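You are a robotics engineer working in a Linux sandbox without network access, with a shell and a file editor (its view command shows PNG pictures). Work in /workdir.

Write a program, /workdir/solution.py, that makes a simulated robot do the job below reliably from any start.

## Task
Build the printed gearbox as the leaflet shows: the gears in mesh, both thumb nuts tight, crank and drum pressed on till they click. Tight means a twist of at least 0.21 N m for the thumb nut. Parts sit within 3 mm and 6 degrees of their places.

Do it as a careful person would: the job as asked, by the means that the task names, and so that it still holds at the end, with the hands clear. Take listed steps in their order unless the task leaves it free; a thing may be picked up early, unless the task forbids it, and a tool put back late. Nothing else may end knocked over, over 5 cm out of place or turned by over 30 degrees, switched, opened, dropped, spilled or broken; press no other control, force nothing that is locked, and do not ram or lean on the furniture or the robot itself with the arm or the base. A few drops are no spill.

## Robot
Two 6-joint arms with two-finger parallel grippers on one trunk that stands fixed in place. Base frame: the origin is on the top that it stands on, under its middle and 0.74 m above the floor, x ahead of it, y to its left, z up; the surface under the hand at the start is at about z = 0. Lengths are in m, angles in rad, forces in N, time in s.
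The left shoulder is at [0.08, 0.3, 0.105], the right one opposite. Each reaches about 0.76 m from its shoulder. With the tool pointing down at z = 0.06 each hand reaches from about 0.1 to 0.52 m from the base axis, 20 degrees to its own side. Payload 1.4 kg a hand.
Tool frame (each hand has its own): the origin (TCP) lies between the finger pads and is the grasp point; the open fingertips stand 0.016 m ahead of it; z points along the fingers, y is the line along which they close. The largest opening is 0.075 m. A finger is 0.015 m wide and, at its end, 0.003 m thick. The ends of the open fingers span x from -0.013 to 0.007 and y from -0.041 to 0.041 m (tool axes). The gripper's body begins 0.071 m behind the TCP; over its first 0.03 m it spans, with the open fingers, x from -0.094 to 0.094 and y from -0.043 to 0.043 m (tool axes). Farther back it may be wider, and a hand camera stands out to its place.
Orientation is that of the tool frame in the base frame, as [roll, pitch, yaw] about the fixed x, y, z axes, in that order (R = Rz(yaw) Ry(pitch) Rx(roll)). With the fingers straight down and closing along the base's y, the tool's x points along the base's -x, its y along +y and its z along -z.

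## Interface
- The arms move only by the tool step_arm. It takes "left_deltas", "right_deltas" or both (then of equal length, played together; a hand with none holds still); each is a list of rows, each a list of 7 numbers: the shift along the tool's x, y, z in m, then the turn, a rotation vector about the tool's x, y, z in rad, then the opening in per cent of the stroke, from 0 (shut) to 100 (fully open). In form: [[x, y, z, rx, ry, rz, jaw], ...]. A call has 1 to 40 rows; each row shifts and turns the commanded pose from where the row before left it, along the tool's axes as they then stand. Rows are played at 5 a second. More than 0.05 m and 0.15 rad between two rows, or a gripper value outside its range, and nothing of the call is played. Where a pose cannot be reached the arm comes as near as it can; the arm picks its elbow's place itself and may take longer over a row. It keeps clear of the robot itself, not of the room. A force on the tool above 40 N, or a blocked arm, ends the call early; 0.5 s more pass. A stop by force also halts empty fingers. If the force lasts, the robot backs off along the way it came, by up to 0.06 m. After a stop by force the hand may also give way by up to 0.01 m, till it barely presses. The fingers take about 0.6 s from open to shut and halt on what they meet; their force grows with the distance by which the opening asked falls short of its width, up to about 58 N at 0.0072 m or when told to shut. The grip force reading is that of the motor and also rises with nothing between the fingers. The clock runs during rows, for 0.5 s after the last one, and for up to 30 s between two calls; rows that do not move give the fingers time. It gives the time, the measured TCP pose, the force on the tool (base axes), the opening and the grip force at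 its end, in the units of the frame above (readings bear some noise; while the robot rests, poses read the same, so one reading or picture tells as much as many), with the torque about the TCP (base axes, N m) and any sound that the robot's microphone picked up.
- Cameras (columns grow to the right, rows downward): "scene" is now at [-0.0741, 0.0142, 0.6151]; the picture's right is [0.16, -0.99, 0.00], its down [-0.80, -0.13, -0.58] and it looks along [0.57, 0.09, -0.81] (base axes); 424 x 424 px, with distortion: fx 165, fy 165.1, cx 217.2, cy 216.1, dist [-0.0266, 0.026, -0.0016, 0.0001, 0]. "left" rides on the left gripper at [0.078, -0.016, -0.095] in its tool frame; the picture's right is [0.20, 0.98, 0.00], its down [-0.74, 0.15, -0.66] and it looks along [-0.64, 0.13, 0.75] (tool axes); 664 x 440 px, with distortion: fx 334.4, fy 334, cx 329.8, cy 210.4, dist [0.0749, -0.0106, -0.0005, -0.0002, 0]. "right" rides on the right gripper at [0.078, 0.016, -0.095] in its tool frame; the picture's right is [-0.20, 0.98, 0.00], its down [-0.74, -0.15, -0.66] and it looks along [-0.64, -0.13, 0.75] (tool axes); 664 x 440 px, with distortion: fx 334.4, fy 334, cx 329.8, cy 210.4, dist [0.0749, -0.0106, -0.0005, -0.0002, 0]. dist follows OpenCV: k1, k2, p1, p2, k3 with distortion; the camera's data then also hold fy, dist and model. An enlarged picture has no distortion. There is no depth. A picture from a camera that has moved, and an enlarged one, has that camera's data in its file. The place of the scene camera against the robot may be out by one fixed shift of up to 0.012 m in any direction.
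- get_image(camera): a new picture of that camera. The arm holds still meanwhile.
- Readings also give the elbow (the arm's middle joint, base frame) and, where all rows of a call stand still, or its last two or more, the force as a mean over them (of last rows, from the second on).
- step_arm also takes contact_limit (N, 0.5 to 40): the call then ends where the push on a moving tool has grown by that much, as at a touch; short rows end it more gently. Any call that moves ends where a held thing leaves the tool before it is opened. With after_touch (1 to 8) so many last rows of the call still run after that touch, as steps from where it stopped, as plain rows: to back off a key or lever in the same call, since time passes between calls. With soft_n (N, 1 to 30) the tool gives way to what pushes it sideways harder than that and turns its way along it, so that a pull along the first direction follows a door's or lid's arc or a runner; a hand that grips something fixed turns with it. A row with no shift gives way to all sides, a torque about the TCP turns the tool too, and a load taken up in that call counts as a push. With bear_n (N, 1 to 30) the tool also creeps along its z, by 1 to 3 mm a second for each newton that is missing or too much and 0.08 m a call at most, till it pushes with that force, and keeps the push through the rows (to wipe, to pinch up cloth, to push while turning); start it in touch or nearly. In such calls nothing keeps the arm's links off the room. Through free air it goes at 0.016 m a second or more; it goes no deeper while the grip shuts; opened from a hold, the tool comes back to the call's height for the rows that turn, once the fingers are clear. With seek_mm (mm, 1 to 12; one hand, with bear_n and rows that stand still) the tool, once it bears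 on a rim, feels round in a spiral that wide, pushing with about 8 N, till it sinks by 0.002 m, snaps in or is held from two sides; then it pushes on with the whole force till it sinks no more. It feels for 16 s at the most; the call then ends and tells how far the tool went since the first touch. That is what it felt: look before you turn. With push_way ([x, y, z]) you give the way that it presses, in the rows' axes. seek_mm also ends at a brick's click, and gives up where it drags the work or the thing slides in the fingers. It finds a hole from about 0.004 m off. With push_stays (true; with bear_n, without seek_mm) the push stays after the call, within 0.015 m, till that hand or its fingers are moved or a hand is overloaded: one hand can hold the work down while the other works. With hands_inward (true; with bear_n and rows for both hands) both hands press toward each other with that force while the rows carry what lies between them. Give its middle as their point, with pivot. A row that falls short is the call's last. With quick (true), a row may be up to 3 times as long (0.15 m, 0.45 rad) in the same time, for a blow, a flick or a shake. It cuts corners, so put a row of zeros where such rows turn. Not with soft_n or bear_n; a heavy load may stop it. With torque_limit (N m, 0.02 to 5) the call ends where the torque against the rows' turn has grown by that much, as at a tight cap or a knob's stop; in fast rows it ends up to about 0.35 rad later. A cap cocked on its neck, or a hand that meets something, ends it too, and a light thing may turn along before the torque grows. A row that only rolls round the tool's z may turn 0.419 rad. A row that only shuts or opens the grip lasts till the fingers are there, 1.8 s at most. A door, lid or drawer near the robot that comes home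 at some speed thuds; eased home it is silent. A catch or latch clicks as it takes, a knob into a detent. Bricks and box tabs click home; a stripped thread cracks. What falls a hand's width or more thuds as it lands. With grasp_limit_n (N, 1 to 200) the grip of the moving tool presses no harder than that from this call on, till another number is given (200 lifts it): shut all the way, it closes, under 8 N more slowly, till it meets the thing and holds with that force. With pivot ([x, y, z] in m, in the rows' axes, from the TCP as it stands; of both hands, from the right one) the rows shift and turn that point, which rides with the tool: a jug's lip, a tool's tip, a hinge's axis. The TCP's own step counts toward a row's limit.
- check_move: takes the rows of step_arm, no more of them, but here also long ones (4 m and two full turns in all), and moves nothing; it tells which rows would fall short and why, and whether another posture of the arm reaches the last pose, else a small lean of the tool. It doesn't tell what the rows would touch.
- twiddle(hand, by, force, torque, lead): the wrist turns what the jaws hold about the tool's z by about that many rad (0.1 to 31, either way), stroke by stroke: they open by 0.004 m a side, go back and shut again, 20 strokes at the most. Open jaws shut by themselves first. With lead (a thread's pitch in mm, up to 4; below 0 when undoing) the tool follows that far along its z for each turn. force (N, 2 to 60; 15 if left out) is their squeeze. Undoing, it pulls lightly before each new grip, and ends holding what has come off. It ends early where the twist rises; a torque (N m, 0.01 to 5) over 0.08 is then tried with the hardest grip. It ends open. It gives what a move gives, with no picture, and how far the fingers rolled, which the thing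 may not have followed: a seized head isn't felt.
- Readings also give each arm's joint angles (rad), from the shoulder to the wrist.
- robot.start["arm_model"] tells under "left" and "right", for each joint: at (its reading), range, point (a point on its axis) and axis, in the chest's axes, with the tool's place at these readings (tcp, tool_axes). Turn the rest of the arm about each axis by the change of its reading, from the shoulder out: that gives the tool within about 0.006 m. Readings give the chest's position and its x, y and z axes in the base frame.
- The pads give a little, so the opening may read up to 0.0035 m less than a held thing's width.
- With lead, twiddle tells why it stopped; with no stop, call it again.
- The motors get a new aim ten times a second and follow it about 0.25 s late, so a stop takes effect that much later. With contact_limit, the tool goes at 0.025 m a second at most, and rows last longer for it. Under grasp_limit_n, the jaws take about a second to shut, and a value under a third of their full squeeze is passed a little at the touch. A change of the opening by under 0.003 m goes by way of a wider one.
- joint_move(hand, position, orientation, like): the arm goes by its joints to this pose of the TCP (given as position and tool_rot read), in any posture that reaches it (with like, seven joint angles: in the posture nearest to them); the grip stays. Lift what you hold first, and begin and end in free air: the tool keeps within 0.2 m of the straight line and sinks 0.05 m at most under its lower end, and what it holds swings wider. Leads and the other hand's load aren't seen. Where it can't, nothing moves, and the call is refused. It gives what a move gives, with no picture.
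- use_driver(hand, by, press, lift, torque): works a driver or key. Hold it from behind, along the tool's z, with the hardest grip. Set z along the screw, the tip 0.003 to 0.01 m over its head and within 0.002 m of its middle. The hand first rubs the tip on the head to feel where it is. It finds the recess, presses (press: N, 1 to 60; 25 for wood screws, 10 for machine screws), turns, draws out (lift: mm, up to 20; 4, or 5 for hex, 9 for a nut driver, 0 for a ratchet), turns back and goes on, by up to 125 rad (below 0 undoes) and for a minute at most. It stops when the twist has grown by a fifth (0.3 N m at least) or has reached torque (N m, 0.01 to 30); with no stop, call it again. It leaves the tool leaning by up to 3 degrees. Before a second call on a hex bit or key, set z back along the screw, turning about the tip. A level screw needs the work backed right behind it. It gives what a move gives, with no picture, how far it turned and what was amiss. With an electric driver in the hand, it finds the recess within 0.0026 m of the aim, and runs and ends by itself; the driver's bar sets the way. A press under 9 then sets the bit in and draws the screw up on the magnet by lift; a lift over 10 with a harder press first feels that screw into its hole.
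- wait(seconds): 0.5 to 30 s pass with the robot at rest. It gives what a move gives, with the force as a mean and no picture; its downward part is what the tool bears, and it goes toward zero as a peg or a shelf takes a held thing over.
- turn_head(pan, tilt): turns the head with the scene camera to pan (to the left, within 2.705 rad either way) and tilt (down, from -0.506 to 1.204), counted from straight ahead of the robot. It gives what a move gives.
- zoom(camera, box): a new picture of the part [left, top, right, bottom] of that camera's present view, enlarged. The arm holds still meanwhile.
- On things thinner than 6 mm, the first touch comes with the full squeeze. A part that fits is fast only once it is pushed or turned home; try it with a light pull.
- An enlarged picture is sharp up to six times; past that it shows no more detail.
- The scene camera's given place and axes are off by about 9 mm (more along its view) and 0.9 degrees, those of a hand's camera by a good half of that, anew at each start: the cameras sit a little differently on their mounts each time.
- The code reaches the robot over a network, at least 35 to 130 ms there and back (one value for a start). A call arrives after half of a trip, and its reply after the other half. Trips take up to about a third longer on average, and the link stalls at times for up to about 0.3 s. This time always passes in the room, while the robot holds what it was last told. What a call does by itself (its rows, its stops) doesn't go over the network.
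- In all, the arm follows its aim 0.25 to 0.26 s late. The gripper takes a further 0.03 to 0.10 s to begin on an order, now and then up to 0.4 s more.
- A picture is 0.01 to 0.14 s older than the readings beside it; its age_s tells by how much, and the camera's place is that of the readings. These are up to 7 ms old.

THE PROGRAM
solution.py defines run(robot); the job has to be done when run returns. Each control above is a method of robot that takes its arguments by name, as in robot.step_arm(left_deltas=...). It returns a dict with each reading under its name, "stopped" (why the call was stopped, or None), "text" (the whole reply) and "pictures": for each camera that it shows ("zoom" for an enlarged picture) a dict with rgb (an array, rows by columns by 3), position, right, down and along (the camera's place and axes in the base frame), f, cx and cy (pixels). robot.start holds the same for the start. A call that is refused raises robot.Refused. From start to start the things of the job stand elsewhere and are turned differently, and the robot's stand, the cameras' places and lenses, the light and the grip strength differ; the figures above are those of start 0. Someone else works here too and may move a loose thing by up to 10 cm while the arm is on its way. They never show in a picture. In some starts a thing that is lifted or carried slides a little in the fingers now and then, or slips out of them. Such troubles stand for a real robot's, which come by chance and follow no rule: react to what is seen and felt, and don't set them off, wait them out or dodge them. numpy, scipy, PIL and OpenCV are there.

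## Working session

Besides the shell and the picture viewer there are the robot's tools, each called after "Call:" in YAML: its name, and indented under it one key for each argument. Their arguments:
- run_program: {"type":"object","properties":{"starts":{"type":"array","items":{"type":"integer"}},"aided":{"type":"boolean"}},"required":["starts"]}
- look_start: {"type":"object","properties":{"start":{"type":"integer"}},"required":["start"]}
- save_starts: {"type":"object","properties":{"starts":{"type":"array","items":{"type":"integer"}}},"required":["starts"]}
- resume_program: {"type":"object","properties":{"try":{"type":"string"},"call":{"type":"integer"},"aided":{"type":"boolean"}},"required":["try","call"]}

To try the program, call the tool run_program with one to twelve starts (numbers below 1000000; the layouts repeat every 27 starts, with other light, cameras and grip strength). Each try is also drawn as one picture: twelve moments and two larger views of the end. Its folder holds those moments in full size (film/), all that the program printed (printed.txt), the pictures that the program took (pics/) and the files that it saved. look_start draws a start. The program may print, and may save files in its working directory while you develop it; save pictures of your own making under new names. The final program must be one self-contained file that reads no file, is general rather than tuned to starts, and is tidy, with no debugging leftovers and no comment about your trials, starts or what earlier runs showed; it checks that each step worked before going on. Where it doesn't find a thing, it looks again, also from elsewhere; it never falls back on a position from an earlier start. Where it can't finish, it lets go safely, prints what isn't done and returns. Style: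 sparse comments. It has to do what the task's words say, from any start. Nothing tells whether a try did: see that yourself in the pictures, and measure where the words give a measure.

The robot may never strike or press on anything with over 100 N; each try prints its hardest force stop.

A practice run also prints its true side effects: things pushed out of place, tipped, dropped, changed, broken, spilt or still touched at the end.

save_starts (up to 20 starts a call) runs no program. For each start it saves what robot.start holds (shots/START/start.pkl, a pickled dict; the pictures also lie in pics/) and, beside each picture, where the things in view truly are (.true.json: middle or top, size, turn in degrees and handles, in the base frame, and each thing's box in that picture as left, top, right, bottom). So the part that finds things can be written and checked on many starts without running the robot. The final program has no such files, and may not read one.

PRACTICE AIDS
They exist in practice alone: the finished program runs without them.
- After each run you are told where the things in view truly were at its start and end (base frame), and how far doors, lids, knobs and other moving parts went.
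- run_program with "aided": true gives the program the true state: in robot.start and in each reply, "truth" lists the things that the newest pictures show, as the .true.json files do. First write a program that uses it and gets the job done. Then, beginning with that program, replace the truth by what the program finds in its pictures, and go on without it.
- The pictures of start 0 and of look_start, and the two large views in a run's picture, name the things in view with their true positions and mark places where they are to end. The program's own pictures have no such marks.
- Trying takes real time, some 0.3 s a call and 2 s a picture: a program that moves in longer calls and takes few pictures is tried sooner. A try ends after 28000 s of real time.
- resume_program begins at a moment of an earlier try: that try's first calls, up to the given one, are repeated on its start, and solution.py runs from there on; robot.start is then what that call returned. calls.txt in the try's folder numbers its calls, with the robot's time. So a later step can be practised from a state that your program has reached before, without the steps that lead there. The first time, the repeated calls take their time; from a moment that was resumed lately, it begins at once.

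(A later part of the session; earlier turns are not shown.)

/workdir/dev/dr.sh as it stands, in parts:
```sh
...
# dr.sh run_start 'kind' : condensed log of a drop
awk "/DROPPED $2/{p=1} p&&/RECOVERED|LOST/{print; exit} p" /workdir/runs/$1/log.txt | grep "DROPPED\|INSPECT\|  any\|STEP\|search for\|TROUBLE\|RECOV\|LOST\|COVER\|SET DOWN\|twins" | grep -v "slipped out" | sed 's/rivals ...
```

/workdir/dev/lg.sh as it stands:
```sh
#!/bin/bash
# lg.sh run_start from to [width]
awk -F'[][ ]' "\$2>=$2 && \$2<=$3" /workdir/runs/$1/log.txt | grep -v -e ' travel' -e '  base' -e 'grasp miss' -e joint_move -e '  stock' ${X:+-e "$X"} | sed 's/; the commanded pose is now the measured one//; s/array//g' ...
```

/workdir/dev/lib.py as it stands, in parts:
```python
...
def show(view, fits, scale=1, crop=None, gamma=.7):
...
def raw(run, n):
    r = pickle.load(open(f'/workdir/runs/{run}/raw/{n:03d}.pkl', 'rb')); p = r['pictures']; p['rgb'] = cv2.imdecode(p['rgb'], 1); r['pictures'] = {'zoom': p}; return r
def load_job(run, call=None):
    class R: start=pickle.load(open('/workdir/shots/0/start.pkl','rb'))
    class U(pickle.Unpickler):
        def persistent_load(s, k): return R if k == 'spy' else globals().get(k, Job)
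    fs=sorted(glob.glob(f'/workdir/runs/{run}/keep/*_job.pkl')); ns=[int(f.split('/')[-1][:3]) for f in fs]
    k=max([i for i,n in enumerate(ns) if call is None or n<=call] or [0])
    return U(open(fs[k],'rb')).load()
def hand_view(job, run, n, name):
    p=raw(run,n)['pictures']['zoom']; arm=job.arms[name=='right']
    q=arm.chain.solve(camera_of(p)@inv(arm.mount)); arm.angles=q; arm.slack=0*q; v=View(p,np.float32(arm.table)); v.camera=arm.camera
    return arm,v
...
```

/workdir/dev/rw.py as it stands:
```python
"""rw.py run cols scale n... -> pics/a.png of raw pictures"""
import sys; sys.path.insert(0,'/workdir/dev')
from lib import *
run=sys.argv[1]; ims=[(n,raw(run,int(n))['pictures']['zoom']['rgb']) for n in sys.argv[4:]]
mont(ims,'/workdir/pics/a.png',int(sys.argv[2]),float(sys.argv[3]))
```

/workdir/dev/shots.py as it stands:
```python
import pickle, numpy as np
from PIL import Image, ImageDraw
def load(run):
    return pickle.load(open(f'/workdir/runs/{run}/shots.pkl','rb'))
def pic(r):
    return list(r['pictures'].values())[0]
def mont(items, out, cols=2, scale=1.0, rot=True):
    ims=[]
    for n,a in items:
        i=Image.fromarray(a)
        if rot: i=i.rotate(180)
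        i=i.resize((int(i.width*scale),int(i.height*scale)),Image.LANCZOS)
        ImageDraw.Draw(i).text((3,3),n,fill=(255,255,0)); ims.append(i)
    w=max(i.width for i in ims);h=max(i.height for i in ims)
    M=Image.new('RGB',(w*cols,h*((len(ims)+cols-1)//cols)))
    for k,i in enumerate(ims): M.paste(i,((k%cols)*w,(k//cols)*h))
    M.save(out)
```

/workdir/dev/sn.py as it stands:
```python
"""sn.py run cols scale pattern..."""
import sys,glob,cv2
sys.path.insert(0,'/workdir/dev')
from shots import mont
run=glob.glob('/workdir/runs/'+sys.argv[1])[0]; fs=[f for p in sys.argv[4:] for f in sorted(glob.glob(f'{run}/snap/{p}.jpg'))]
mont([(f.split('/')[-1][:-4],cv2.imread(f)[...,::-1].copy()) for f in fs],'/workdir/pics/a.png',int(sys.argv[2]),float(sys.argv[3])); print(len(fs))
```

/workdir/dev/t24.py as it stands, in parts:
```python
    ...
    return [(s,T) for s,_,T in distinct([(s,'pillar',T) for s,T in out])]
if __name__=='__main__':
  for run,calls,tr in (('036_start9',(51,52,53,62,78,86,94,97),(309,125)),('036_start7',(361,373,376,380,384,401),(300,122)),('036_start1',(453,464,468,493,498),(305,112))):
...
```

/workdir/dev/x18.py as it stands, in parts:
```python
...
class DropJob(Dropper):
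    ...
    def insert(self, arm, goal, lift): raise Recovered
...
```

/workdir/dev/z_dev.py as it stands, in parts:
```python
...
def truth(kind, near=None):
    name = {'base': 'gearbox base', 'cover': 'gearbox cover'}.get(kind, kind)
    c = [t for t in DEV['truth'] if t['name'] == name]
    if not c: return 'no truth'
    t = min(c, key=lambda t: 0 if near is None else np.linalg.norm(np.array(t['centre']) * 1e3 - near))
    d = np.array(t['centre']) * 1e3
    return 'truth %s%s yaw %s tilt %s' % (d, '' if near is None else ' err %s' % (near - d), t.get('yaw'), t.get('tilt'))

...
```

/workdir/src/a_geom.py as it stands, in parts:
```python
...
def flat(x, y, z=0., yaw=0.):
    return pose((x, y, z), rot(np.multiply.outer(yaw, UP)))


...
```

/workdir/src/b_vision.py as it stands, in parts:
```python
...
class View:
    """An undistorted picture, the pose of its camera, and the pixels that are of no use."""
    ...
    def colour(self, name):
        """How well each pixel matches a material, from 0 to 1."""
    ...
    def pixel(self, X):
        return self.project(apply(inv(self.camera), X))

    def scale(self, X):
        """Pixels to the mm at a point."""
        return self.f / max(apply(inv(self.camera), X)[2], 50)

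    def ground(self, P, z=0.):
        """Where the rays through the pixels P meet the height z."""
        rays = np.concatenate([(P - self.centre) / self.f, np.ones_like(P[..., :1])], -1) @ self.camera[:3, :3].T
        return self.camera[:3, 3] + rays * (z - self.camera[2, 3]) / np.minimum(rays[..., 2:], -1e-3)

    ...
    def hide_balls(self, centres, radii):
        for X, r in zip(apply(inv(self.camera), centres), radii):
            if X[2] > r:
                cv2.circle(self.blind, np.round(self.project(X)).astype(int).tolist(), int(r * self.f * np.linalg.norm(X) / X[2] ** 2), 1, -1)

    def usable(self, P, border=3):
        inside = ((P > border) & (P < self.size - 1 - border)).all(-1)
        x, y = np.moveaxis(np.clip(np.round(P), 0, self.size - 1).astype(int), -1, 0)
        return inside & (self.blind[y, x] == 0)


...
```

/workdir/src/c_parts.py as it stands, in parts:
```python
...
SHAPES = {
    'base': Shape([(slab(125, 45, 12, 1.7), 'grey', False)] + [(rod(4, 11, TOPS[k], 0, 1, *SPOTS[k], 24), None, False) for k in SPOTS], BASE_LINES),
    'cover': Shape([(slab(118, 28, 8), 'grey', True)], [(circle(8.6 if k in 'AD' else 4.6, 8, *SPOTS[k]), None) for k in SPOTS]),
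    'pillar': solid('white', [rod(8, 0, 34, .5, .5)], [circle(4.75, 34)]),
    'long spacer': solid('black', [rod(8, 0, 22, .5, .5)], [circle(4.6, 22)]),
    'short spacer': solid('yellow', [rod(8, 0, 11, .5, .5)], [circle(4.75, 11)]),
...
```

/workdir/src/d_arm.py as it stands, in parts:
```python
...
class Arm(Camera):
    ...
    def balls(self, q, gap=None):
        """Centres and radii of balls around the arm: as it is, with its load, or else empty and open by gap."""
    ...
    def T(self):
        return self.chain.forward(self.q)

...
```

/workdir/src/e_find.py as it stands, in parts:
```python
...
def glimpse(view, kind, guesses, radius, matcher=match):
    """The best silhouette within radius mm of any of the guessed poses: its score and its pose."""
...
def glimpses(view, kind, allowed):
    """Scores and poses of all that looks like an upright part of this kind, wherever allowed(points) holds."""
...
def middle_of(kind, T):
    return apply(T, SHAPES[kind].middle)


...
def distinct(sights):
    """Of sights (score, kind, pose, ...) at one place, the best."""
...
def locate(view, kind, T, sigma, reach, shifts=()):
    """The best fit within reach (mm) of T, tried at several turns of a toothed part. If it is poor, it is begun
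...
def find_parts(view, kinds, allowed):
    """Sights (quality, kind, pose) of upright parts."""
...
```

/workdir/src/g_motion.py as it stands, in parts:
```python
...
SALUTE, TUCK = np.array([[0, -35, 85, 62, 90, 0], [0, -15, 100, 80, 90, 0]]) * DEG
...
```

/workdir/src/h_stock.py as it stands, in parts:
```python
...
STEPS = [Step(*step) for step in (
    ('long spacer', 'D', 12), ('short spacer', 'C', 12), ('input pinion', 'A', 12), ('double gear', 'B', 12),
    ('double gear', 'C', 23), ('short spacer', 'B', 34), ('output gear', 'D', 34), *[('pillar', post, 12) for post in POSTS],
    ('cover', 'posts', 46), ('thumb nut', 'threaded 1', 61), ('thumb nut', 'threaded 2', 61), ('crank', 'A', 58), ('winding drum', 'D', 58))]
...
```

View /workdir/pics/a.png

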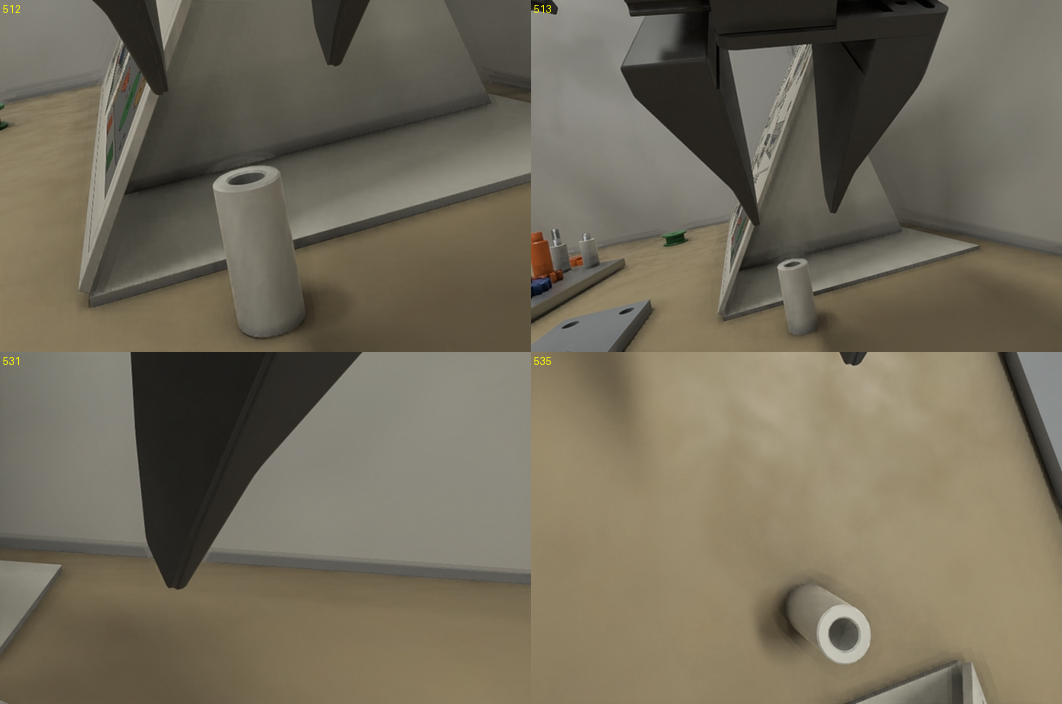

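```bash
cd /workdir && dev/lg.sh 037_start63 527 535 260 | grep patches; dev/lg.sh 037_start70 100 400 170 | grep "STEP\|TROUBLE\|DROPPED\|INSPECT\|search\|SET DOWN\|  any\|RECOV\|sight short\|stock short" | head -50; cat > dev/t30.py <<'E'
import sys; sys.path.insert(0,'/workdir/dev')
from lib import *
run='037_start66'; job=load_job(run)
ims=[]
for n in range(3,14):
    try: p=raw(run,n)['pictures']['zoom']
    except Exception: continue
    v=View(p,job.head.table); v.camera=job.head.camera
    P=v.pixel(np.array([180,-188,17.]))
    if v.usable(P):
        s=v.scale((180,-188,17)); im=cv2.getRectSubPix(p['rgb'],(int(160*s),int(120*s)),tuple(map(float,P)))
        w=cv2.getRectSubPix((v.colour('white')*255).astype(np.uint8),(int(160*s),int(120*s)),tuple(map(float,P)))
        ims+= [(n,cv2.resize(im,(400,300))),(n,cv2.resize(np.dstack([w]*3),(400,300)))]
        print(n,[(round(float(s),2),T[:2,3]) for s,T in glimpses(v,'pillar',job.beside_base)], glimpse(v,'pillar',[flat(180,-188)],10)[0])
mont(ims,'/workdir/pics/a.png',2,1)
E
python3 dev/t30.py
```

```text
[530 830s]   patches [(0.5, ([148.9, -66.9,  -0. ]))]
[534 838s]   patches [(0.3, ([-34.4,  62. ,   0. ])), (0.9, ([-21.6,  40.7,   0. ]))]
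[100 207s] search for ['short spacer']
[120 253s] INSPECT short spacer [ 460.8 -168.1   15. ] truth [351.  57.   6.] err [ 109.8 -225.1    9. ] yaw -107.0 tilt 0
[128 263s]   any short spacer 0.29 [0.49, 0.23] (452.5 -177.9 7.7 yaw 72.2 lean 89.2) rivals [(0.09, 78), (0.07, 73), (0.06, 91), (0.11, 70), (0.06, 89), (0.06, 88), (0.0
[128 263s] search for ['short spacer']
[131 271s] STEP long spacer D left cost 5.89 tilt -10.00 (16, 14, 0.0) (209.1 220.9 -2.8 yaw 163.4 lean 12.1) ASTRAY 
[145 294s] SET DOWN long spacer (190.0 40.0 0.0 yaw 48.0 lean 0.0) cost 2.33 tool tilt 3.59 will lie (190.0 40.0 0.0 yaw 48.0 lean 0.0)
[152 310s] STEP long spacer D left cost 1.30 tilt 0.00 (16, 8, 0.0) (190.0 40.0 0.0 yaw 48.0 lean 0.0)  
[179 341s] RECOVERED / mounted long spacer
[179 341s] STEP short spacer C left cost 2.32 tilt 0.00 (16, 2, 0.0) (356.0 54.3 0.0 yaw -0.4 lean 0.0)  
[182 347s]   sight short spacer score 0.88 share 0.94 moved [-4.   2.6 -0.9] (352.0 56.9 -0.9 yaw 1.8 lean 1.1) truth [351.  57.   6.] err [ 1.  -0.2 -1.4] yaw -107.0 til
[184 348s]   sight short spacer score 0.87 share 0.98 moved [-1.  -1.2 -0.2] (351.6 55.3 -0.7 yaw 5.6 lean 0.9) truth [351.  57.   6.] err [ 0.7 -1.8 -1.2] yaw -107.0 til
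[189 357s] DROPPED short spacer at (313.5 183.7 131.9 yaw 157.7 lean 175.3)
[191 359s] TROUBLE Dropped('the short spacer slipped out of the fingers') 
[205 364s] INSPECT short spacer [283.3 146.7   5.5] truth [279. 147.   6.] err [ 4.3 -0.3 -0.5] yaw 141.0 tilt 0
[213 401s]   any short spacer 0.95 [0.99, 0.95] (282.7 147.3 0.2 yaw -1.7 lean 1.1) rivals [(0.94, 1), (0.95, 1), (0.94, 1), (0.94, 1), (0.94, 1), (0.49, 14), (0.48, 65),
[213 401s] search for ['short spacer']
[230 435s] INSPECT short spacer [ 461.  -169.3   15. ] truth [279. 147.   6.] err [ 182.  -316.3    9. ] yaw 141.0 tilt 0
[238 449s]   any short spacer 0.23 [0.39, 0.17] (462.3 -168.2 9.7 yaw -176.9 lean 89.0) rivals [(0.1, 77), (0.06, 75), (0.05, 73), (0.1, 74), (0.09, 92), (0.18, 88), (0.1
[238 449s] search for ['short spacer']
[241 457s] INSPECT short spacer [329.9  -1.   15. ] truth [279. 147.   6.] err [  50.9 -148.     9. ] yaw 141.0 tilt 0
[249 470s]   any short spacer 0.39 [0.3, 0.51] (330.6 -15.3 20.0 yaw 8.0 lean 81.0) rivals [(0.29, 89), (0.35, 92), (0.19, 90), (0.23, 74), (0.23, 76), (0.25, 91), (0.22,
[249 470s] STEP short spacer C right cost 12.84 tilt 37.00 (16, 9.5, 0.0) (330.6 -15.3 20.0 yaw 8.0 lean 81.0) ASTRAY 
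[252 478s]   sight short spacer score 0.00 share 0.00 moved [0. 0. 0.] (330.6 -15.3 20.0 yaw 8.0 lean 81.0) truth [279. 147.   6.] err [  57.  -162.5   14.8] yaw 141.0 ti
[252 478s] TROUBLE Trouble('the short spacer is not where it was') 
[266 483s] search for ['short spacer']
[289 545s] INSPECT short spacer [ 264.3 -128.7   15. ] truth [279. 147.   6.] err [ -14.7 -275.7    9. ] yaw 141.0 tilt 0
[292 549s] search for ['short spacer']
[295 557s] STEP short spacer C left cost 6.90 tilt 16.00 (16, 2, 0.0) (282.7 147.3 0.2 yaw -1.7 lean 0.0)  
[300 570s]   sight short spacer score 0.93 share 1.00 moved [-0.3 -0.5  0.3] (282.4 146.8 0.5 yaw -2.5 lean 0.3) truth [279. 147.   6.] err [ 3.5 -0.2 -0. ] yaw 141.0 til
[303 572s]   sight short spacer score 0.92 share 1.00 moved [0.6 0.8 0.1] (283.0 147.7 0.5 yaw 0.3 lean 0.2) truth [279. 147.   6.] err [4.  0.7 0. ] yaw 141.0 tilt 0
[305 574s]   sight short spacer score 0.92 share 1.00 moved [-0.7 -0.5 -0.1] (282.2 147.1 0.4 yaw 2.9 lean 0.4) truth [279. 147.   6.] err [ 3.2  0.1 -0.1] yaw 141.0 tilt
[328 602s] RECOVERED / mounted short spacer
[328 602s] STEP input pinion A left cost 1.88 tilt 16.00 (16, 26, 0.0) (504.3 204.2 0.0 yaw 3.1 lean 0.0)  
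[351 632s] RECOVERED / mounted input pinion
[351 632s] STEP double gear B left cost 0.91 tilt 0.00 (28.3, 12.5, 0) (246.7 427.3 0.0 yaw -0.3 lean 0.0)  
[376 665s] RECOVERED / mounted double gear
[376 665s] STEP double gear C left cost 1.09 tilt 0.00 (28.3, 12.5, 0) (405.4 540.5 0.0 yaw -8.3 lean 0.0)  
3 [(0.34, array([119.81, 350.87])), (0.35, array([118.37, 353.35])), (0.35, array([117.5 , 351.35])), (0.3, array([116.3, 398.3])), (0.43, array([1778.68, 1872.73])), (0.41, array([2272.18, 2304.5 ])), (0.36, array([2171.65, 2219.37])), (0.35, array([2217.82, 2257.9 ])), (0.45, array([2251.89, 2287.81])), (0.41, array([2199.82, 2244.13])), (0.44, array([2233.44, 2273.18])), (0.44, array([2271.03, 2301.84])), (0.41, array([2462.09, 2470.03])), (0.43, array([2338.92, 2362.35])), (0.44, array([2538.12, 2537.25])), (0.41, array([2476.84, 2482.77])), (0.41, array([2480.6, 2488.3])), (0.42, array([2520., 2520.])), (0.46, array([2630.86, 2621.39])), (0.46, array([2566.09, 2562.  ])), (0.48, array([2599.08, 2591.95])), (0.48, array([2604.42, 2596.77])), (0.46, array([2874.36, 2836.17])), (0.46, array([2685.61, 2667.8 ])), (0.45, array([2754.7 , 2726.52])), (0.49, array([2838.58, 2802.57])), (0.51, array([2844.45, 2806.37])), (0.45, array([2834.84, 2793.64])), (0.45, array([2800.05, 2766.16])), (0.44, array([2829.  , 2787.31])), (0.49, array([2837.35, 2799.54])), (0.51, array([2865.52, 2821.4 ]))] 0.17224178
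7 [(0.4, array([  71.97, -206.25])), (0.34, array([ 125.07, -349.36])), (0.81, array([ 217.43, -206.14])), (0.81, array([ 217.85, -206.65])), (0.86, array([251.4 , -81.31])), (0.86, array([251.3, -80.6])), (0.86, array([ 377.24, -218.14])), (0.31, array([388.67,   8.56])), (0.86, array([ 377.84, -218.1 ])), (0.31, array([388.72,   8.69])), (0.31, array([388.26,   8.73]))] 0.76194847
9 [(0.3, array([  71.46, -208.59])), (0.77, array([ 217.15, -206.18])), (0.77, array([ 217.96, -205.97])), (0.82, array([252.27, -80.49])), (0.83, array([252.36, -81.52]))] 0.7466942Traceback (most recent call last):
  File "/workdir/dev/t30.py", line 15, in <module>
    mont(ims,'/workdir/pics/a.png',2,1)
    ~~~~^^^^^^^^^^^^^^^^^^^^^^^^^^^^^^^
  File "/workdir/dev/shots.py", line 13, in mont
    ImageDraw.Draw(i).text((3,3),n,fill=(255,255,0)); ims.append(i)
    ~~~~~~~~~~~~~~~~~~~~~~^^^^^^^^^^^^^^^^^^^^^^^^^^
    for line in image_text._split(xy, anchor, align):
                ~~~~~~~~~~~~~~~~~^^^^^^^^^^^^^^^^^^^
    else self.text.split(b"\n")
         ^^^^^^^^^^^^^^^
AttributeError: 'int' object has no attribute 'split'
```

```bash
cd /workdir && dev/lg.sh 037_start70 0 100 170 | grep -v "  sight\|  check\|patches" | head -40;  dev/lg.sh 037_start70 400 1000 150 | grep "STEP\|TROUBLE\|INSPECT\|search\|  any\|sight short" | sed 's/truth.*//; s/rivals.*//' | head -30; python3 dev/sn.py 037_start70 4 0.42 '0[0-7]*_search'
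```

```text
[12 8s] base from afar (339.9 233.9 0.0 yaw -90.6 lean 0.0) truth [338. 229.  33.] yaw -91.0 tilt 0
[32 50s] search for ['short spacer']
[53 117s] CHOSEN ['long spacer', 'short spacer', 'pillar']
[53 117s] STEP long spacer D left cost 1.57 tilt 0.00 (16, 8, 0.0) (184.6 242.7 0.0 yaw 1.1 lean 0.0)  
[68 137s]   gap 14.70 of 16
[71 141s] DROPPED long spacer at (335.8 176.3 100.2 yaw -160.7 lean 179.3)
[73 144s] TROUBLE Dropped('the long spacer slipped out of the fingers') 
[87 148s] INSPECT long spacer [204.8 220.5  11. ] truth [201. 220.  11.] err [3.8 0.5 0. ] yaw -122.0 tilt 0
[95 194s]   any long spacer 0.67 [0.98, 0.43] (209.1 220.9 -2.8 yaw 163.4 lean 12.1) rivals [(0.58, 3), (0.46, 1), (0.52, 3), (0.48, 14), (0.67, 12), (0.3, 27), (0.22, 57
[95 194s] INSPECT short spacer [70.8 35.3 15. ] truth [72. 34.  6.] err [-1.2  1.3  9. ] yaw -128.0 tilt 0
[100 207s] search for ['short spacer']
[403 702s] TROUBLE Trouble('no short spacer is in reach') 
[417 709s] search for ['short spacer']
[430 764s] INSPECT short spacer [315.4 -55.9  15. ] 
[438 774s]   any short spacer 0.28 [0.29, 0.35] (340.9 -131.5 9.7 yaw -170.9 lean 85.4) 
[438 774s] search for ['short spacer']
[448 795s] INSPECT short spacer [ 264.5 -127.9   15. ] 
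[456 806s]   any short spacer 0.34 [0.41, 0.36] (329.2 -132.5 13.3 yaw 28.1 lean 78.6) 
[456 806s] search for ['short spacer']
[460 820s] TROUBLE Trouble('no short spacer is in reach') 
[474 829s] search for ['short spacer']
[477 864s] INSPECT short spacer [ 267.5 -132.1   15. ] 
[485 875s]   any short spacer 0.18 [0.27, 0.17] (326.8 -136.5 12.2 yaw 68.6 lean 89.8) 
[485 875s] search for ['short spacer']
[495 899s] INSPECT short spacer [315.6 -56.4  15. ] 
[504 921s] search for ['short spacer']
[515 941s] TROUBLE Trouble('no short spacer is in reach') 
[529 950s] search for ['short spacer']
[542 1004s] INSPECT short spacer [314.8 -56.2  15. ] 
[549 1015s] search for ['short spacer']
[562 1040s] TROUBLE Trouble('no short spacer is in reach') 
[576 1049s] search for ['short spacer']
[602 1118s] TROUBLE Trouble('no short spacer is in reach') 
[616 1127s] search for ['short spacer']
[642 1203s] TROUBLE Trouble('no short spacer is in reach') 
[656 1212s] search for ['short spacer']
[682 1289s] TROUBLE Trouble('no short spacer is in reach') 
[696 1297s] search for ['short spacer']
[722 1373s] TROUBLE Trouble('no short spacer is in reach') 
[736 1382s] search for ['short spacer']
[762 1459s] TROUBLE Trouble('no short spacer is in reach') 
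5
```

```bash
cd /workdir && dev/lg.sh 037_start70 32 53 200 | head -20; dev/lg.sh 037_start70 95 100 200; sed -i 's/ims+= \[(n,/ims+= [(str(n),/; s/,(n,cv2/,(str(n),cv2/' dev/t30.py; python3 dev/rw.py 037_start70 3 0.55 5 99 413 $(ls runs/037_start70/snap | grep search | head -3 | cut -c1-3 | sed 's/^0//')
```

```text
[32 50s] search for ['short spacer']
[53 117s] CHOSEN ['long spacer', 'short spacer', 'pillar']
[53 117s] STEP long spacer D left cost 1.57 tilt 0.00 (16, 8, 0.0) (184.6 242.7 0.0 yaw 1.1 lean 0.0)  
[95 194s]   any long spacer 0.67 [0.98, 0.43] (209.1 220.9 -2.8 yaw 163.4 lean 12.1) rivals [(0.58, 3), (0.46, 1), (0.52, 3), (0.48, 14), (0.67, 12), (0.3, 27), (0.22, 57), (0.24, 52), (0.22, 54), (0.
[95 194s] INSPECT short spacer [70.8 35.3 15. ] truth [72. 34.  6.] err [-1.2  1.3  9. ] yaw -128.0 tilt 0
[100 207s]   patches []
[100 207s] search for ['short spacer']Traceback (most recent call last):
  File "/workdir/dev/rw.py", line 4, in <module>
    run=sys.argv[1]; ims=[(n,raw(run,int(n))['pictures']['zoom']['rgb']) for n in sys.argv[4:]]
                             ~~~^^^^^^^^^^^^
  File "/workdir/dev/lib.py", line 27, in raw
    r = pickle.load(open(f'/workdir/runs/{run}/raw/{n:03d}.pkl', 'rb')); p = r['pictures']; p['rgb'] = cv2.imdecode(p['rgb'], 1); r['pictures'] = {'zoom': p}; return r
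                    ~~~~^^^^^^^^^^^^^^^^^^^^^^^^^^^^^^^^^^^^^^^^^^^^^^
FileNotFoundError: [Errno 2] No such file or directory: '/workdir/runs/037_start70/raw/099.pkl'
```

```bash
cd /workdir && ls runs/037_start70/snap | head -30 | tr '\n' ' '; sed -n '/^\[32 /,/^\[53 /p' runs/037_start70/log.txt | grep -v stock | cut -c1-150 | head -30;  python3 dev/rw.py 037_start70 3 0.55 5 100 413 $(ls runs/037_start70/snap | grep search | head -3 | cut -c1-3 | sed 's/^0//')
```

```text
015_base.jpg 018_base.jpg 021_base.jpg 026_base.jpg 029_base.jpg 032_base.jpg 035_search.jpg 040_search.jpg 045_search.jpg 050_search.jpg 053_search.jpg 058_long_spacer.jpg 061_long_spacer.jpg 063_long_spacer.jpg 090_wide_long_spacer.jpg 094_wide_long_spacer.jpg 095_any0_long_spacer.jpg 095_any1_long_spacer.jpg 100_wide_short_spacer.jpg 105_search.jpg 108_search.jpg 112_search.jpg 115_search.jpg 120_search.jpg 123_wide_short_spacer.jpg 127_wide_short_spacer.jpg 128_any0_short_spacer.jpg 128_any1_short_spacer.jpg 131_search.jpg 136_long_spacer.jpg [32 50s]   base left sigma [0.9 1.  0.6 3.1 3.  2.3] share 0.89 support 0.64 n 377 miss [ 0.5 -0.  -0.1 -2.3  2.4  1.5]
[32 50s] search for ['short spacer']
[33 50s]   travel left stops 2 lack 0.00
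[35 85s] search for ['short spacer']
[36 85s]   travel left stops 2 lack 0.00
[38 91s]   travel right stops 2 lack 0.00
[40 95s] search for ['short spacer']
[41 95s]   travel right stops 2 lack 0.00
[43 99s]   travel left stops 2 lack 0.00
[45 103s] search for ['short spacer']
[46 103s]   travel left stops 2 lack 0.00
[48 108s]   travel right stops 2 lack 0.00
[50 113s] search for ['short spacer']
[51 113s]   travel right stops 2 lack 0.00
```

View /workdir/pics/a.png

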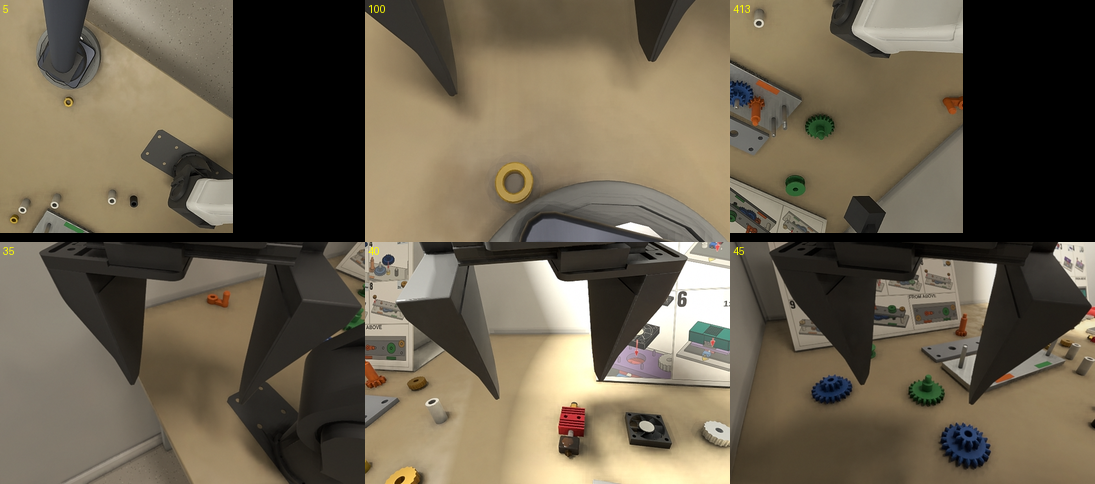

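```bash
cd /workdir && cat > dev/t31.py <<'E'
import sys; sys.path.insert(0,'/workdir/dev')
from lib import *
run='037_start70'; job=load_job(run)
ims=[]
for n,pt in ((5,(75,34,6)),(410,(3,56,6)),(409,(3,56,6))):
    p=raw(run,n)['pictures']['zoom']
    v=View(p,job.head.table); v.camera=job.head.camera
    P=v.pixel(np.array(pt,float))
    if v.usable(P):
        s=v.scale(pt); im=cv2.getRectSubPix(p['rgb'],(int(160*s),int(120*s)),tuple(map(float,P)))
        w=cv2.getRectSubPix((v.colour('yellow')*255).astype(np.uint8),(int(160*s),int(120*s)),tuple(map(float,P)))
        ims+= [(str(n),cv2.resize(im,(400,300))),(str(n),cv2.resize(np.dstack([w]*3),(400,300)))]
        print(n,s,[(round(float(s),2),T[:2,3]) for s,T in glimpses(v,'short spacer',job.beside_base)], glimpse(v,'short spacer',[flat(*pt[:2])],10)[0], (v.colour('yellow')>.6).sum())
        print(find_parts(v,['short spacer'],job.beside_base))
arm,v=hand_view(job,run,100,'left'); print(arm.T[:3,3], v.ground(np.array([272.,332]),11))
arm,v=hand_view(job,run,100,'right'); print(arm.T[:3,3], v.ground(np.array([272.,332]),11))
ims+=[('s',cv2.resize(cv2.imread('runs/037_start70/snap/100_wide_short_spacer.jpg')[...,::-1],(400,266)))]
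mont(ims,'/workdir/pics/a.png',3,.9)
E
python3 dev/t31.py
```

```text
5 1.0250247078020438 [(0.39, array([75.61, 37.71])), (0.77, array([355.38,  55.44])), (0.76, array([355.51,  55.33]))] 0.38284793 251
[(np.float32(0.7185895), 'short spacer', array([[  1.  ,   0.  ,   0.  , 354.8 ],
       [ -0.  ,   1.  ,   0.  ,  55.85],
       [  0.  ,   0.  ,   1.  ,   0.  ],
       [  0.  ,   0.  ,   0.  ,   1.  ]]))]
410 1.0538858238318074 [] 0.04879428 5
[]
[80.57 45.75 54.84] [101.77  32.28  11.  ]
[88.83 41.44 56.87] [106.85  29.19  11.  ]
```

View /workdir/pics/a.png

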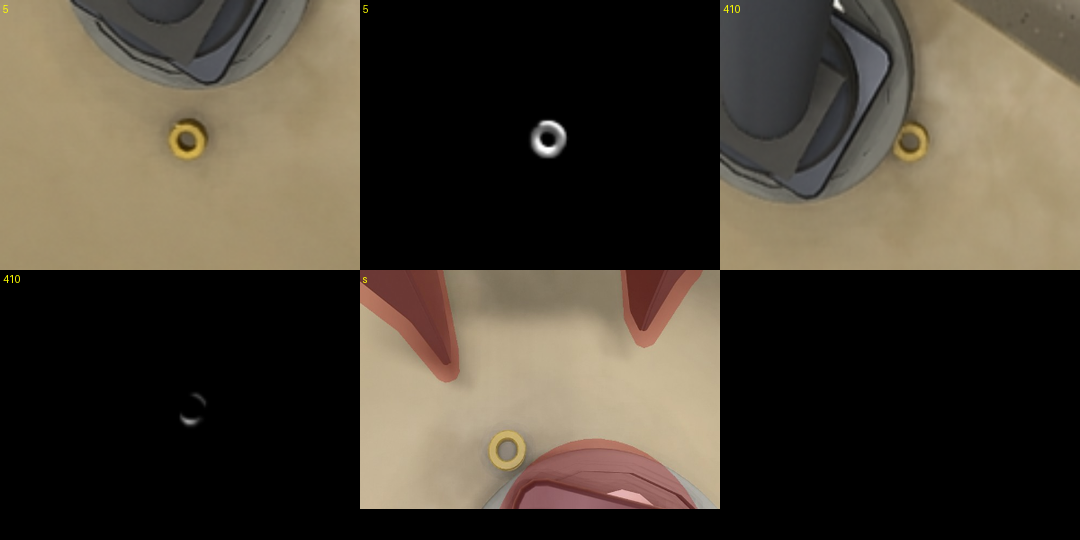

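```bash
cd /workdir && grep -n "def hand_balls" -A22 src/c_parts.py; sed -n 1,60p src/c_parts.py | grep -n "SHAPES\|def \|bore" ; cat > dev/t32.py <<'E'
import sys; sys.path.insert(0,'/workdir/dev')
from lib import *
run='037_start70'; job=load_job(run)
def stat(v,P,r,name):
    x,y=np.round(P).astype(int); c=v.chroma[y-r:y+r+1,x-r:x+r+1].reshape(-1,2); l=v.level[y-r:y+r+1,x-r:x+r+1].ravel()
    k=np.argsort(c[:,1]); 
    print(name,'table',v.table,[ (c[k[int(len(k)*f)]], round(float(l[k[int(len(k)*f)]]),2)) for f in (.05,.2,.4)])
for n,pt in ((5,(75,37,8)),(410,(3,59,8)),(5,(355,55,8))):
    p=raw(run,n)['pictures']['zoom']; v=View(p,job.head.table); v.camera=job.head.camera
    stat(v,v.pixel(np.array(pt,float)),9,n)
arm,v=hand_view(job,run,100,'left'); stat(v,np.array([272,332]),36,100)
arm,v=hand_view(job,run,182,'left'); print(v.chroma.shape); stat(v,np.array([332,220]),50,182)
for n in (123,233,244,451):
  for a in 'left','right':
    try: arm,v=hand_view(job,run,n,a)
    except Exception as e: continue
    print(n,a,np.percentile(v.chroma[...,1],[.1,1,5,50]))
E
python3 dev/t32.py; python3 dev/sn.py 037_start70 3 0.5 '123_wide*' '244_wide*' '451_wide*'
```

```text
73:def hand_balls(gap, eye):
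74-    """Balls (x, y, z, radius) over the fingers and around the gripper's body and its camera."""
75-    balls = []
76-    for z, back, thick, r in ((16, -5, 2.5, 0), (11, -9, 3.5, 0), (5, -14, 4.5, 0), (-2, -20, 6, 0), (-10, -27, 7.5, .5),
77-                              (-19, -36, 10, 1), (-29, -46, 13.5, 2), (-41, -60, 19, 4), (-55, -76, 24, 6)):
78-        xs = np.linspace(back, 7.5, min(int((7.5 - back) / 7) + 2, 7))
79-        balls += [(x, side * (gap / 2 + y), z, r) for x in xs for y in (.5, thick) for side in (1, -1)]
80-    balls += [(x, y, -78, 20) for x in (-84, -56, -28, 0) for y in (-42, -14, 14, 42)]
81-    balls += [(-44, 0, -108, 38), (-44, 0, -140, 38), (*eye, 24), (50, eye[1], -100, 15), (25, eye[1], -100, 15)]
82-    return np.array(balls)
3:def circle(r, z, x=0., y=0., n=40):
8:def rod(r, z0, z1, c0=0., c1=0., x=0., y=0., n=40):
13:def box(xs, ys, zs):
17:def slab(x, y, z, c0=.5, c1=.5):
21:def teeth(count, sections, z, phase=0.):
27:def wheel(z):
31:def pinion(z, phase=0.):
35:def solid(colour, hulls, holes=()):
47:SHAPES = {
5 table [ 0.11 -0.28] [(array([ 0.13, -0.66], dtype=float32), -0.87), (array([ 0.12, -0.48], dtype=float32), -0.87), (array([ 0.05, -0.4 ], dtype=float32), -0.08)]
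410 table [ 0.11 -0.28] [(array([ 0.07, -0.37], dtype=float32), -0.43), (array([ 0.05, -0.27], dtype=float32), -0.21), (array([ 0.05, -0.2 ], dtype=float32), -0.6)]
5 table [ 0.11 -0.28] [(array([ 0.13, -1.25], dtype=float32), -0.88), (array([ 0.11, -0.82], dtype=float32), -0.48), (array([ 0.06, -0.58], dtype=float32), -0.03)]
100 table [ 0.13 -0.26] [(array([-0.01, -0.01], dtype=float32), 0.12), (array([ 0.  , -0.01], dtype=float32), -0.07), (array([-0.01, -0.01], dtype=float32), 0.07)]
(441, 664, 2)
182 table [ 0.15 -0.29] [(array([ 0.17, -1.16], dtype=float32), -0.79), (array([ 0.07, -0.89], dtype=float32), 0.18), (array([ 0.07, -0.8 ], dtype=float32), 0.15)]
123 left [-0.69 -0.09  0.03  0.06]
123 right [-0.74 -0.14 -0.02  0.01]
233 left [-0.78 -0.11 -0.02  0.01]
233 right [-0.79 -0.12 -0.03 -0.  ]
244 left [-0.55 -0.54 -0.02  0.  ]
244 right [-0.56 -0.54 -0.03 -0.01]
451 left [-0.58 -0.04 -0.02  0.01]
451 right [-0.59 -0.04 -0.02  0.01]
3
```

View /workdir/pics/a.png

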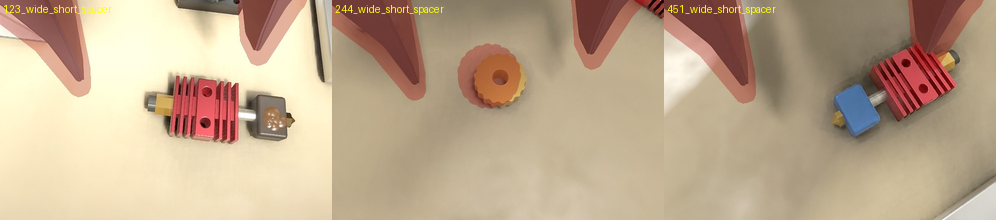

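```bash
cd /workdir && sed -n 33,62p src/c_parts.py; python3 - <<'E'
import sys; sys.path.insert(0,'/workdir/dev')
from lib import *
run='037_start70'; job=load_job(run)
arm,v=hand_view(job,run,100,'left')
c=v.chroma[...,1]; y,x=np.nonzero(c<-.15); print(x.mean(),y.mean(),len(x), np.percentile(c[y,x],[5,25,50,75]), np.median(v.chroma[y,x,0]), v.ground(np.array([x.mean(),y.mean()]),11))
E
```

```text
def solid(colour, hulls, holes=()):
    return Shape([(v, colour, False) for v in hulls], [(h, None) for h in holes])


PINS = dict(zip('ABCD', [(38.1 * (k - 1.5), 0.) for k in range(4)]))
POSTS = {'threaded 1': (-105.15, -17.), 'plain 1': (-105.15, 17.), 'plain 2': (105.15, -17.), 'threaded 2': (105.15, 17.)}
SPOTS = {**PINS, **POSTS}
TOPS = {'A': 42, 'B': 54, 'C': 54, 'D': 42, 'threaded 1': 66, 'threaded 2': 66, 'plain 1': 54, 'plain 2': 54}
LABELS = [(np.array([(x0, -43, 12), (x0 + 44, -43, 12), (x0 + 44, -32, 12), (x0, -32, 12)]), c)
          for x0, c in ((-79.15, 'orange'), (35.15, 'green'))]
BASE_LINES = LABELS + [(box((-124.8, 124.8), (-44.8, 44.8), [11.85])[[0, 2, 3, 1]], None)]

SHAPES = {
    'base': Shape([(slab(125, 45, 12, 1.7), 'grey', False)] + [(rod(4, 11, TOPS[k], 0, 1, *SPOTS[k], 24), None, False) for k in SPOTS], BASE_LINES),
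    'cover': Shape([(slab(118, 28, 8), 'grey', True)], [(circle(8.6 if k in 'AD' else 4.6, 8, *SPOTS[k]), None) for k in SPOTS]),
    'pillar': solid('white', [rod(8, 0, 34, .5, .5)], [circle(4.75, 34)]),
    'long spacer': solid('black', [rod(8, 0, 22, .5, .5)], [circle(4.6, 22)]),
    'short spacer': solid('yellow', [rod(8, 0, 11, .5, .5)], [circle(4.75, 11)]),
    'thumb nut': solid('brass', [rod(13.25, 4.7, 14), rod(8, 0, 8)] + teeth(18, [(13.05, 1.7, 4.65), (14, .6, 4.65)], 9.35), [circle(4.35, 14), circle(4.35, 0)]),
    'winding drum': solid('green', [rod(20, 0, 3, .5, .5), rod(20, 15, 18, .5, .5), rod(14, 1, 17)], [circle(5.2, 18)]),
    'crank': solid('orange', [rod(11, 0, 11.7, .6, .6), rod(7.4, 0, 7.7, .5, .5, 27.7), box((8, 27.7), (-6.8, 6.8), (.3, 7.4)),
                              np.vstack([circle(r, z, 27.7) for r, z in ((5.8, 7), (7, 27.1), (5, 30))])], [circle(5.1, 11.7), circle(5.1, 0)]),
    'input pinion': solid('orange', [rod(9.45, 0, 10, .3, .3), rod(8, 9, 44.5, 0, .5), rod(4.8, 40, 56, 0, 1.3)] + pinion(0), [circle(4.3, 0)]),
    'output gear': solid('green', wheel(0) + [rod(8, 9, 22.2, 0, .6), rod(4.8, 20, 34, 0, 1.3)], [circle(4.3, 0)]),
    'double gear': solid('blue', wheel(0) + [rod(9.45, 9, 22, 0, .4)] + pinion(11.2, 9 * DEG), [circle(4.3, 22), circle(4.3, 0)]),
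}
PLAIN = {kind: Shape([(v, None, creases) for v, _, creases in shape.solids], shape.outlines) for kind, shape in SHAPES.items()}

392.175654853621 107.74298921417565 3245 [-0.57 -0.42 -0.36 -0.31] 0.05648108 [42.83 56.71 11.  ]
```

```bash
cd /workdir && cat > dev/t33.py <<'E'
"""detection regression on the first scan of runs"""
import sys; sys.path.insert(0,'/workdir/dev')
from lib import *
from multiprocessing import Pool
NAME={'gearbox cover':'cover'}
def one(d):
    run=d.split('/')[-1]; t0=time.process_time()
    ns=sorted(int(f[:-4]) for f in os.listdir(d+'/raw'))[:10]
    rs=[raw(run,n) for n in ns]
    job=load_job(run)
    views=[View(r['pictures']['zoom'],job.head.table) for r in rs]
    for v in views:
        v.camera=job.head.camera
        for arm in job.arms:
            c,r=arm.balls(SALUTE,75); v.hide_balls(c,r*.9+3)
    tr=[]
    for r in rs:
        for t in r.get('truth',[]):
            k=NAME.get(t['name'],t['name']); c=np.array(t['centre'])*1e3
            if k in SHAPES and all(np.linalg.norm(c-o)>5 for _,o in tr): tr.append((k,c))
    kinds=sorted({s.kind for s in STEPS})
    found=distinct([s for v in views[1:] for s in find_parts(v,kinds,job.beside_base)])
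    out=[]; worst=1
    for k,c in tr:
        m=[s for s in found if s[1]==k and np.hypot(*(middle_of(k,s[2])-c)[:2])<22]
        if not m: out.append('MISS %s %s'%(k,c[:2]))
        else:
            worst=min(worst,m[0][0]); found=[s for s in found if s is not m[0]]
            if m[0][0]<.5: out.append('weak %s %s %.2f'%(k,c[:2],m[0][0]))
    out+=['FALSE %s %s %.2f'%(k,T[:2,3].round(),q) for q,k,T in found]
    return '%s n%d %.0fs worst %.2f %s'%(run,len(tr),time.process_time()-t0,worst,'; '.join(out))
if __name__=='__main__':
    ds=sorted(glob.glob('/workdir/runs/03[4-9]_start*')+glob.glob('/workdir/runs/04*_start*')) if len(sys.argv)<2 else [d for a in sys.argv[1:] for d in sorted(glob.glob('/workdir/runs/'+a))]
    def safe(d):
        try: return one(d)
        except Exception as e: return d+' '+repr(e)
    with Pool(2) as p:
        for l in p.imap(safe,ds): print(l,flush=True)
E
time python3 dev/t33.py 2>&1 | cut -c1-230
```

```text
034_start29 n15 21s worst 0.62 MISS double gear [443. 387.]; FALSE winding drum [101. 178.] 0.90; FALSE double gear [423. 401.] 0.85; FALSE cover [-105.  256.] 0.47; FALSE cover [ 34. 318.] 0.45; FALSE cover [ -87. -233.] 0.27
034_start30 n16 28s worst 0.62 FALSE cover [-90. 362.] 0.55; FALSE cover [ 51. 320.] 0.44; FALSE cover [430.  73.] 0.35; FALSE cover [ 662. -321.] 0.34; FALSE cover [  53. -313.] 0.29
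034_start32 n16 22s worst 0.64 FALSE cover [ 48. 316.] 0.47; FALSE cover [ 337. -375.] 0.32; FALSE long spacer [ 370. -310.] 0.31; FALSE cover [ 569. -372.] 0.29; FALSE cover [  58. -307.] 0.26
034_start34 n15 25s worst 0.77 FALSE winding drum [353. 373.] 0.91; FALSE cover [-93. 257.] 0.58; FALSE cover [-96. 373.] 0.48; FALSE cover [ -76. -281.] 0.45; FALSE cover [ 45. 317.] 0.41; FALSE long spacer [ 435. -356.] 0.28
034_start36 n15 22s worst 0.50 weak double gear [158. 314.] 0.50; FALSE winding drum [389. 342.] 0.92; FALSE cover [  54. -319.] 0.45; FALSE cover [ 561. -375.] 0.44; FALSE cover [ 53. 319.] 0.43; FALSE long spacer [ 365. -311.] 0
034_start38 n16 24s worst 0.61 FALSE cover [-91. 334.] 0.67; FALSE cover [-90. 250.] 0.30; FALSE long spacer [ 419. -354.] 0.29
034_start39 n16 21s worst 0.59 MISS pillar [ 189. -186.]; FALSE cover [416. -39.] 0.71; FALSE cover [ 34. 320.] 0.49; FALSE cover [-108.  237.] 0.36
034_start41 n16 28s worst 0.38 MISS pillar [509.  34.]; MISS short spacer [167.  25.]; MISS long spacer [219.  82.]; MISS double gear [428. 377.]; MISS input pinion [184. 407.]; MISS output gear [360. 174.]; weak cover [441.  78.]
034_start42 n16 27s worst 0.73 FALSE cover [-99. 212.] 0.46; FALSE cover [ 39. 319.] 0.44; FALSE cover [ -75. -347.] 0.30
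/workdir/runs/034_start43 IndexError('list index out of range')
035_start0 n16 24s worst 0.33 weak input pinion [148. 334.] 0.33; FALSE cover [-88. 334.] 0.48
035_start4 n16 19s worst 0.64 FALSE cover [-78. 251.] 0.46; FALSE long spacer [ 415. -372.] 0.26
036_start0 n16 19s worst 0.34 weak input pinion [148. 334.] 0.34; FALSE cover [-86. 288.] 0.88
036_start1 n15 24s worst 0.65 FALSE winding drum [211. 402.] 0.92; FALSE cover [ 38. 320.] 0.46; FALSE cover [-102.  289.] 0.39; FALSE cover [-100.  220.] 0.36; FALSE long spacer [ 424. -352.] 0.29
036_start10 n16 21s worst 0.73 FALSE cover [465. -49.] 0.71; FALSE cover [  36. -319.] 0.49; FALSE cover [ 49. 327.] 0.38; FALSE cover [-106. -334.] 0.33; FALSE long spacer [ 398. -371.] 0.31; FALSE cover [-95. 203.] 0.30; FALSE c
036_start2 n15 28s worst 0.57 MISS double gear [225. 373.]; MISS double gear [443. 387.]; MISS input pinion [492. 199.]; FALSE winding drum [101. 181.] 0.91; FALSE double gear [424. 405.] 0.87; FALSE input pinion [480. 218.] 0.81;
036_start3 n16 28s worst 0.63 FALSE cover [ 52. 321.] 0.45; FALSE cover [ 656. -325.] 0.36; FALSE cover [429.  66.] 0.35
036_start6 n16 24s worst 0.54 FALSE cover [  50. -319.] 0.43; FALSE cover [ 50. 320.] 0.42; FALSE cover [128. 108.] 0.37; FALSE cover [-92. 295.] 0.36; FALSE long spacer [ 413. -364.] 0.26
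036_start7 n15 28s worst 0.72 FALSE winding drum [358. 374.] 0.92; FALSE cover [454.   9.] 0.27
036_start9 n16 21s worst 0.59 FALSE cover [400.  -8.] 0.72; FALSE cover [  45. -318.] 0.41; FALSE cover [-63.  -5.] 0.39; FALSE long spacer [ 356. -316.] 0.34
037_start54 n16 24s worst 0.71 MISS input pinion [148. 334.]; FALSE cover [-85. 290.] 0.83; FALSE cover [-85. 168.] 0.58; FALSE cover [-84. 356.] 0.55; FALSE crank [164. 357.] 0.36; FALSE cover [-86. -54.] 0.32; FALSE cover [-86. 
037_start57 n16 23s worst 0.62 FALSE cover [ 50. 320.] 0.42; FALSE cover [430. 209.] 0.38; FALSE cover [431.  69.] 0.35; FALSE long spacer [ 413. -260.] 0.27
037_start59 n16 16s worst 0.72 FALSE cover [ 567. -370.] 0.46; FALSE cover [ 48. 317.] 0.45; FALSE cover [423.  68.] 0.41; FALSE cover [ 336. -374.] 0.39; FALSE long spacer [ 369. -309.] 0.31
037_start61 n15 20s worst 0.67 FALSE winding drum [354. 376.] 0.92; FALSE cover [-96. 289.] 0.69; FALSE cover [-98. 371.] 0.59; FALSE cover [ 45. 316.] 0.38; FALSE long spacer [ 428. -350.] 0.31; FALSE pillar [  92. -205.] 0.28; F
037_start63 n16 21s worst 0.56 FALSE cover [404.  -5.] 0.72; FALSE cover [ 613. -376.] 0.40; FALSE cover [ 327. -376.] 0.35; FALSE cover [-58. -19.] 0.30
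037_start66 n16 22s worst 0.66 MISS pillar [ 189. -186.]; FALSE cover [-101.  290.] 0.68; FALSE cover [ 39. 318.] 0.44; FALSE cover [  42. -312.] 0.32; FALSE long spacer [ 401. -361.] 0.29
037_start68 n16 20s worst 0.63 FALSE cover [-106.  238.] 0.49; FALSE cover [-106.  297.] 0.47; FALSE cover [ 34. 322.] 0.47; FALSE cover [ -97. -281.] 0.28
037_start70 n16 25s worst 0.68 MISS short spacer [72. 34.]; FALSE cover [ 60. 322.] 0.49; FALSE cover [  48. -314.] 0.47; FALSE cover [ 285. -312.] 0.37; FALSE cover [-81. 347.] 0.33; FALSE cover [ 371. -300.] 0.27
real	5m24.906s
user	10m22.389s
sys	0m2.706s
```

```bash
cd /workdir && grep -h "stock cover" runs/036_start0/log.txt runs/037_start54/log.txt runs/037_start61/log.txt runs/037_start66/log.txt runs/034_start38/log.txt | cut -c1-100 | head; cat > dev/t34.py <<'E'
import sys; sys.path.insert(0,'/workdir/dev')
from lib import *
ims=[]
for run in ('036_start0','037_start54','037_start61'):
    job=load_job(run,60)
    for n in sorted(int(f[:-4]) for f in os.listdir(f'runs/{run}/raw'))[1:10]:
        v=View(raw(run,n)['pictures']['zoom'],job.head.table); v.camera=job.head.camera
        if not v.usable(v.pixel(np.array([-86,288,4.]))) : continue
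        for arm in job.arms:
            c,r=arm.balls(SALUTE,75); v.hide_balls(c,r*.9+3)
        s=find_parts(v,['cover'],job.beside_base)
        if s and max(x[0] for x in s)>.6:
            q,k,T=max(s,key=lambda x:x[0]); ims.append((f'{run} {n} {q:.2f}',show(v,[locate(v,k,T,(1,1,10,5,5,2),8)])))
mont(ims[:3],'/workdir/pics/a.png',3,.8)
E
python3 dev/t34.py
```

```text
[32 51s]   stock cover 0.90 (431.2 78.4 0.0 yaw 81.3 lean 0.0) truth [430.  80.   4.] err [ 1.2 -1.6
[32 55s]   stock cover 0.90 (430.7 79.3 0.0 yaw 81.2 lean 0.0) truth [430.  80.   4.] err [ 0.7 -0.7
[32 50s]   stock cover 0.88 (457.7 71.2 0.0 yaw 87.8 lean 0.0) truth [456.  61.   4.] err [ 1.7 10.2
[32 56s]   stock cover 0.94 (410.0 26.6 0.0 yaw 94.8 lean 0.0) truth [420.  27.   4.] err [-10.   -0
[32 44s]   stock cover 0.91 (418.3 64.5 0.0 yaw 91.4 lean 0.0) truth [421.  59.   4.] err [-2.7  5.5
```

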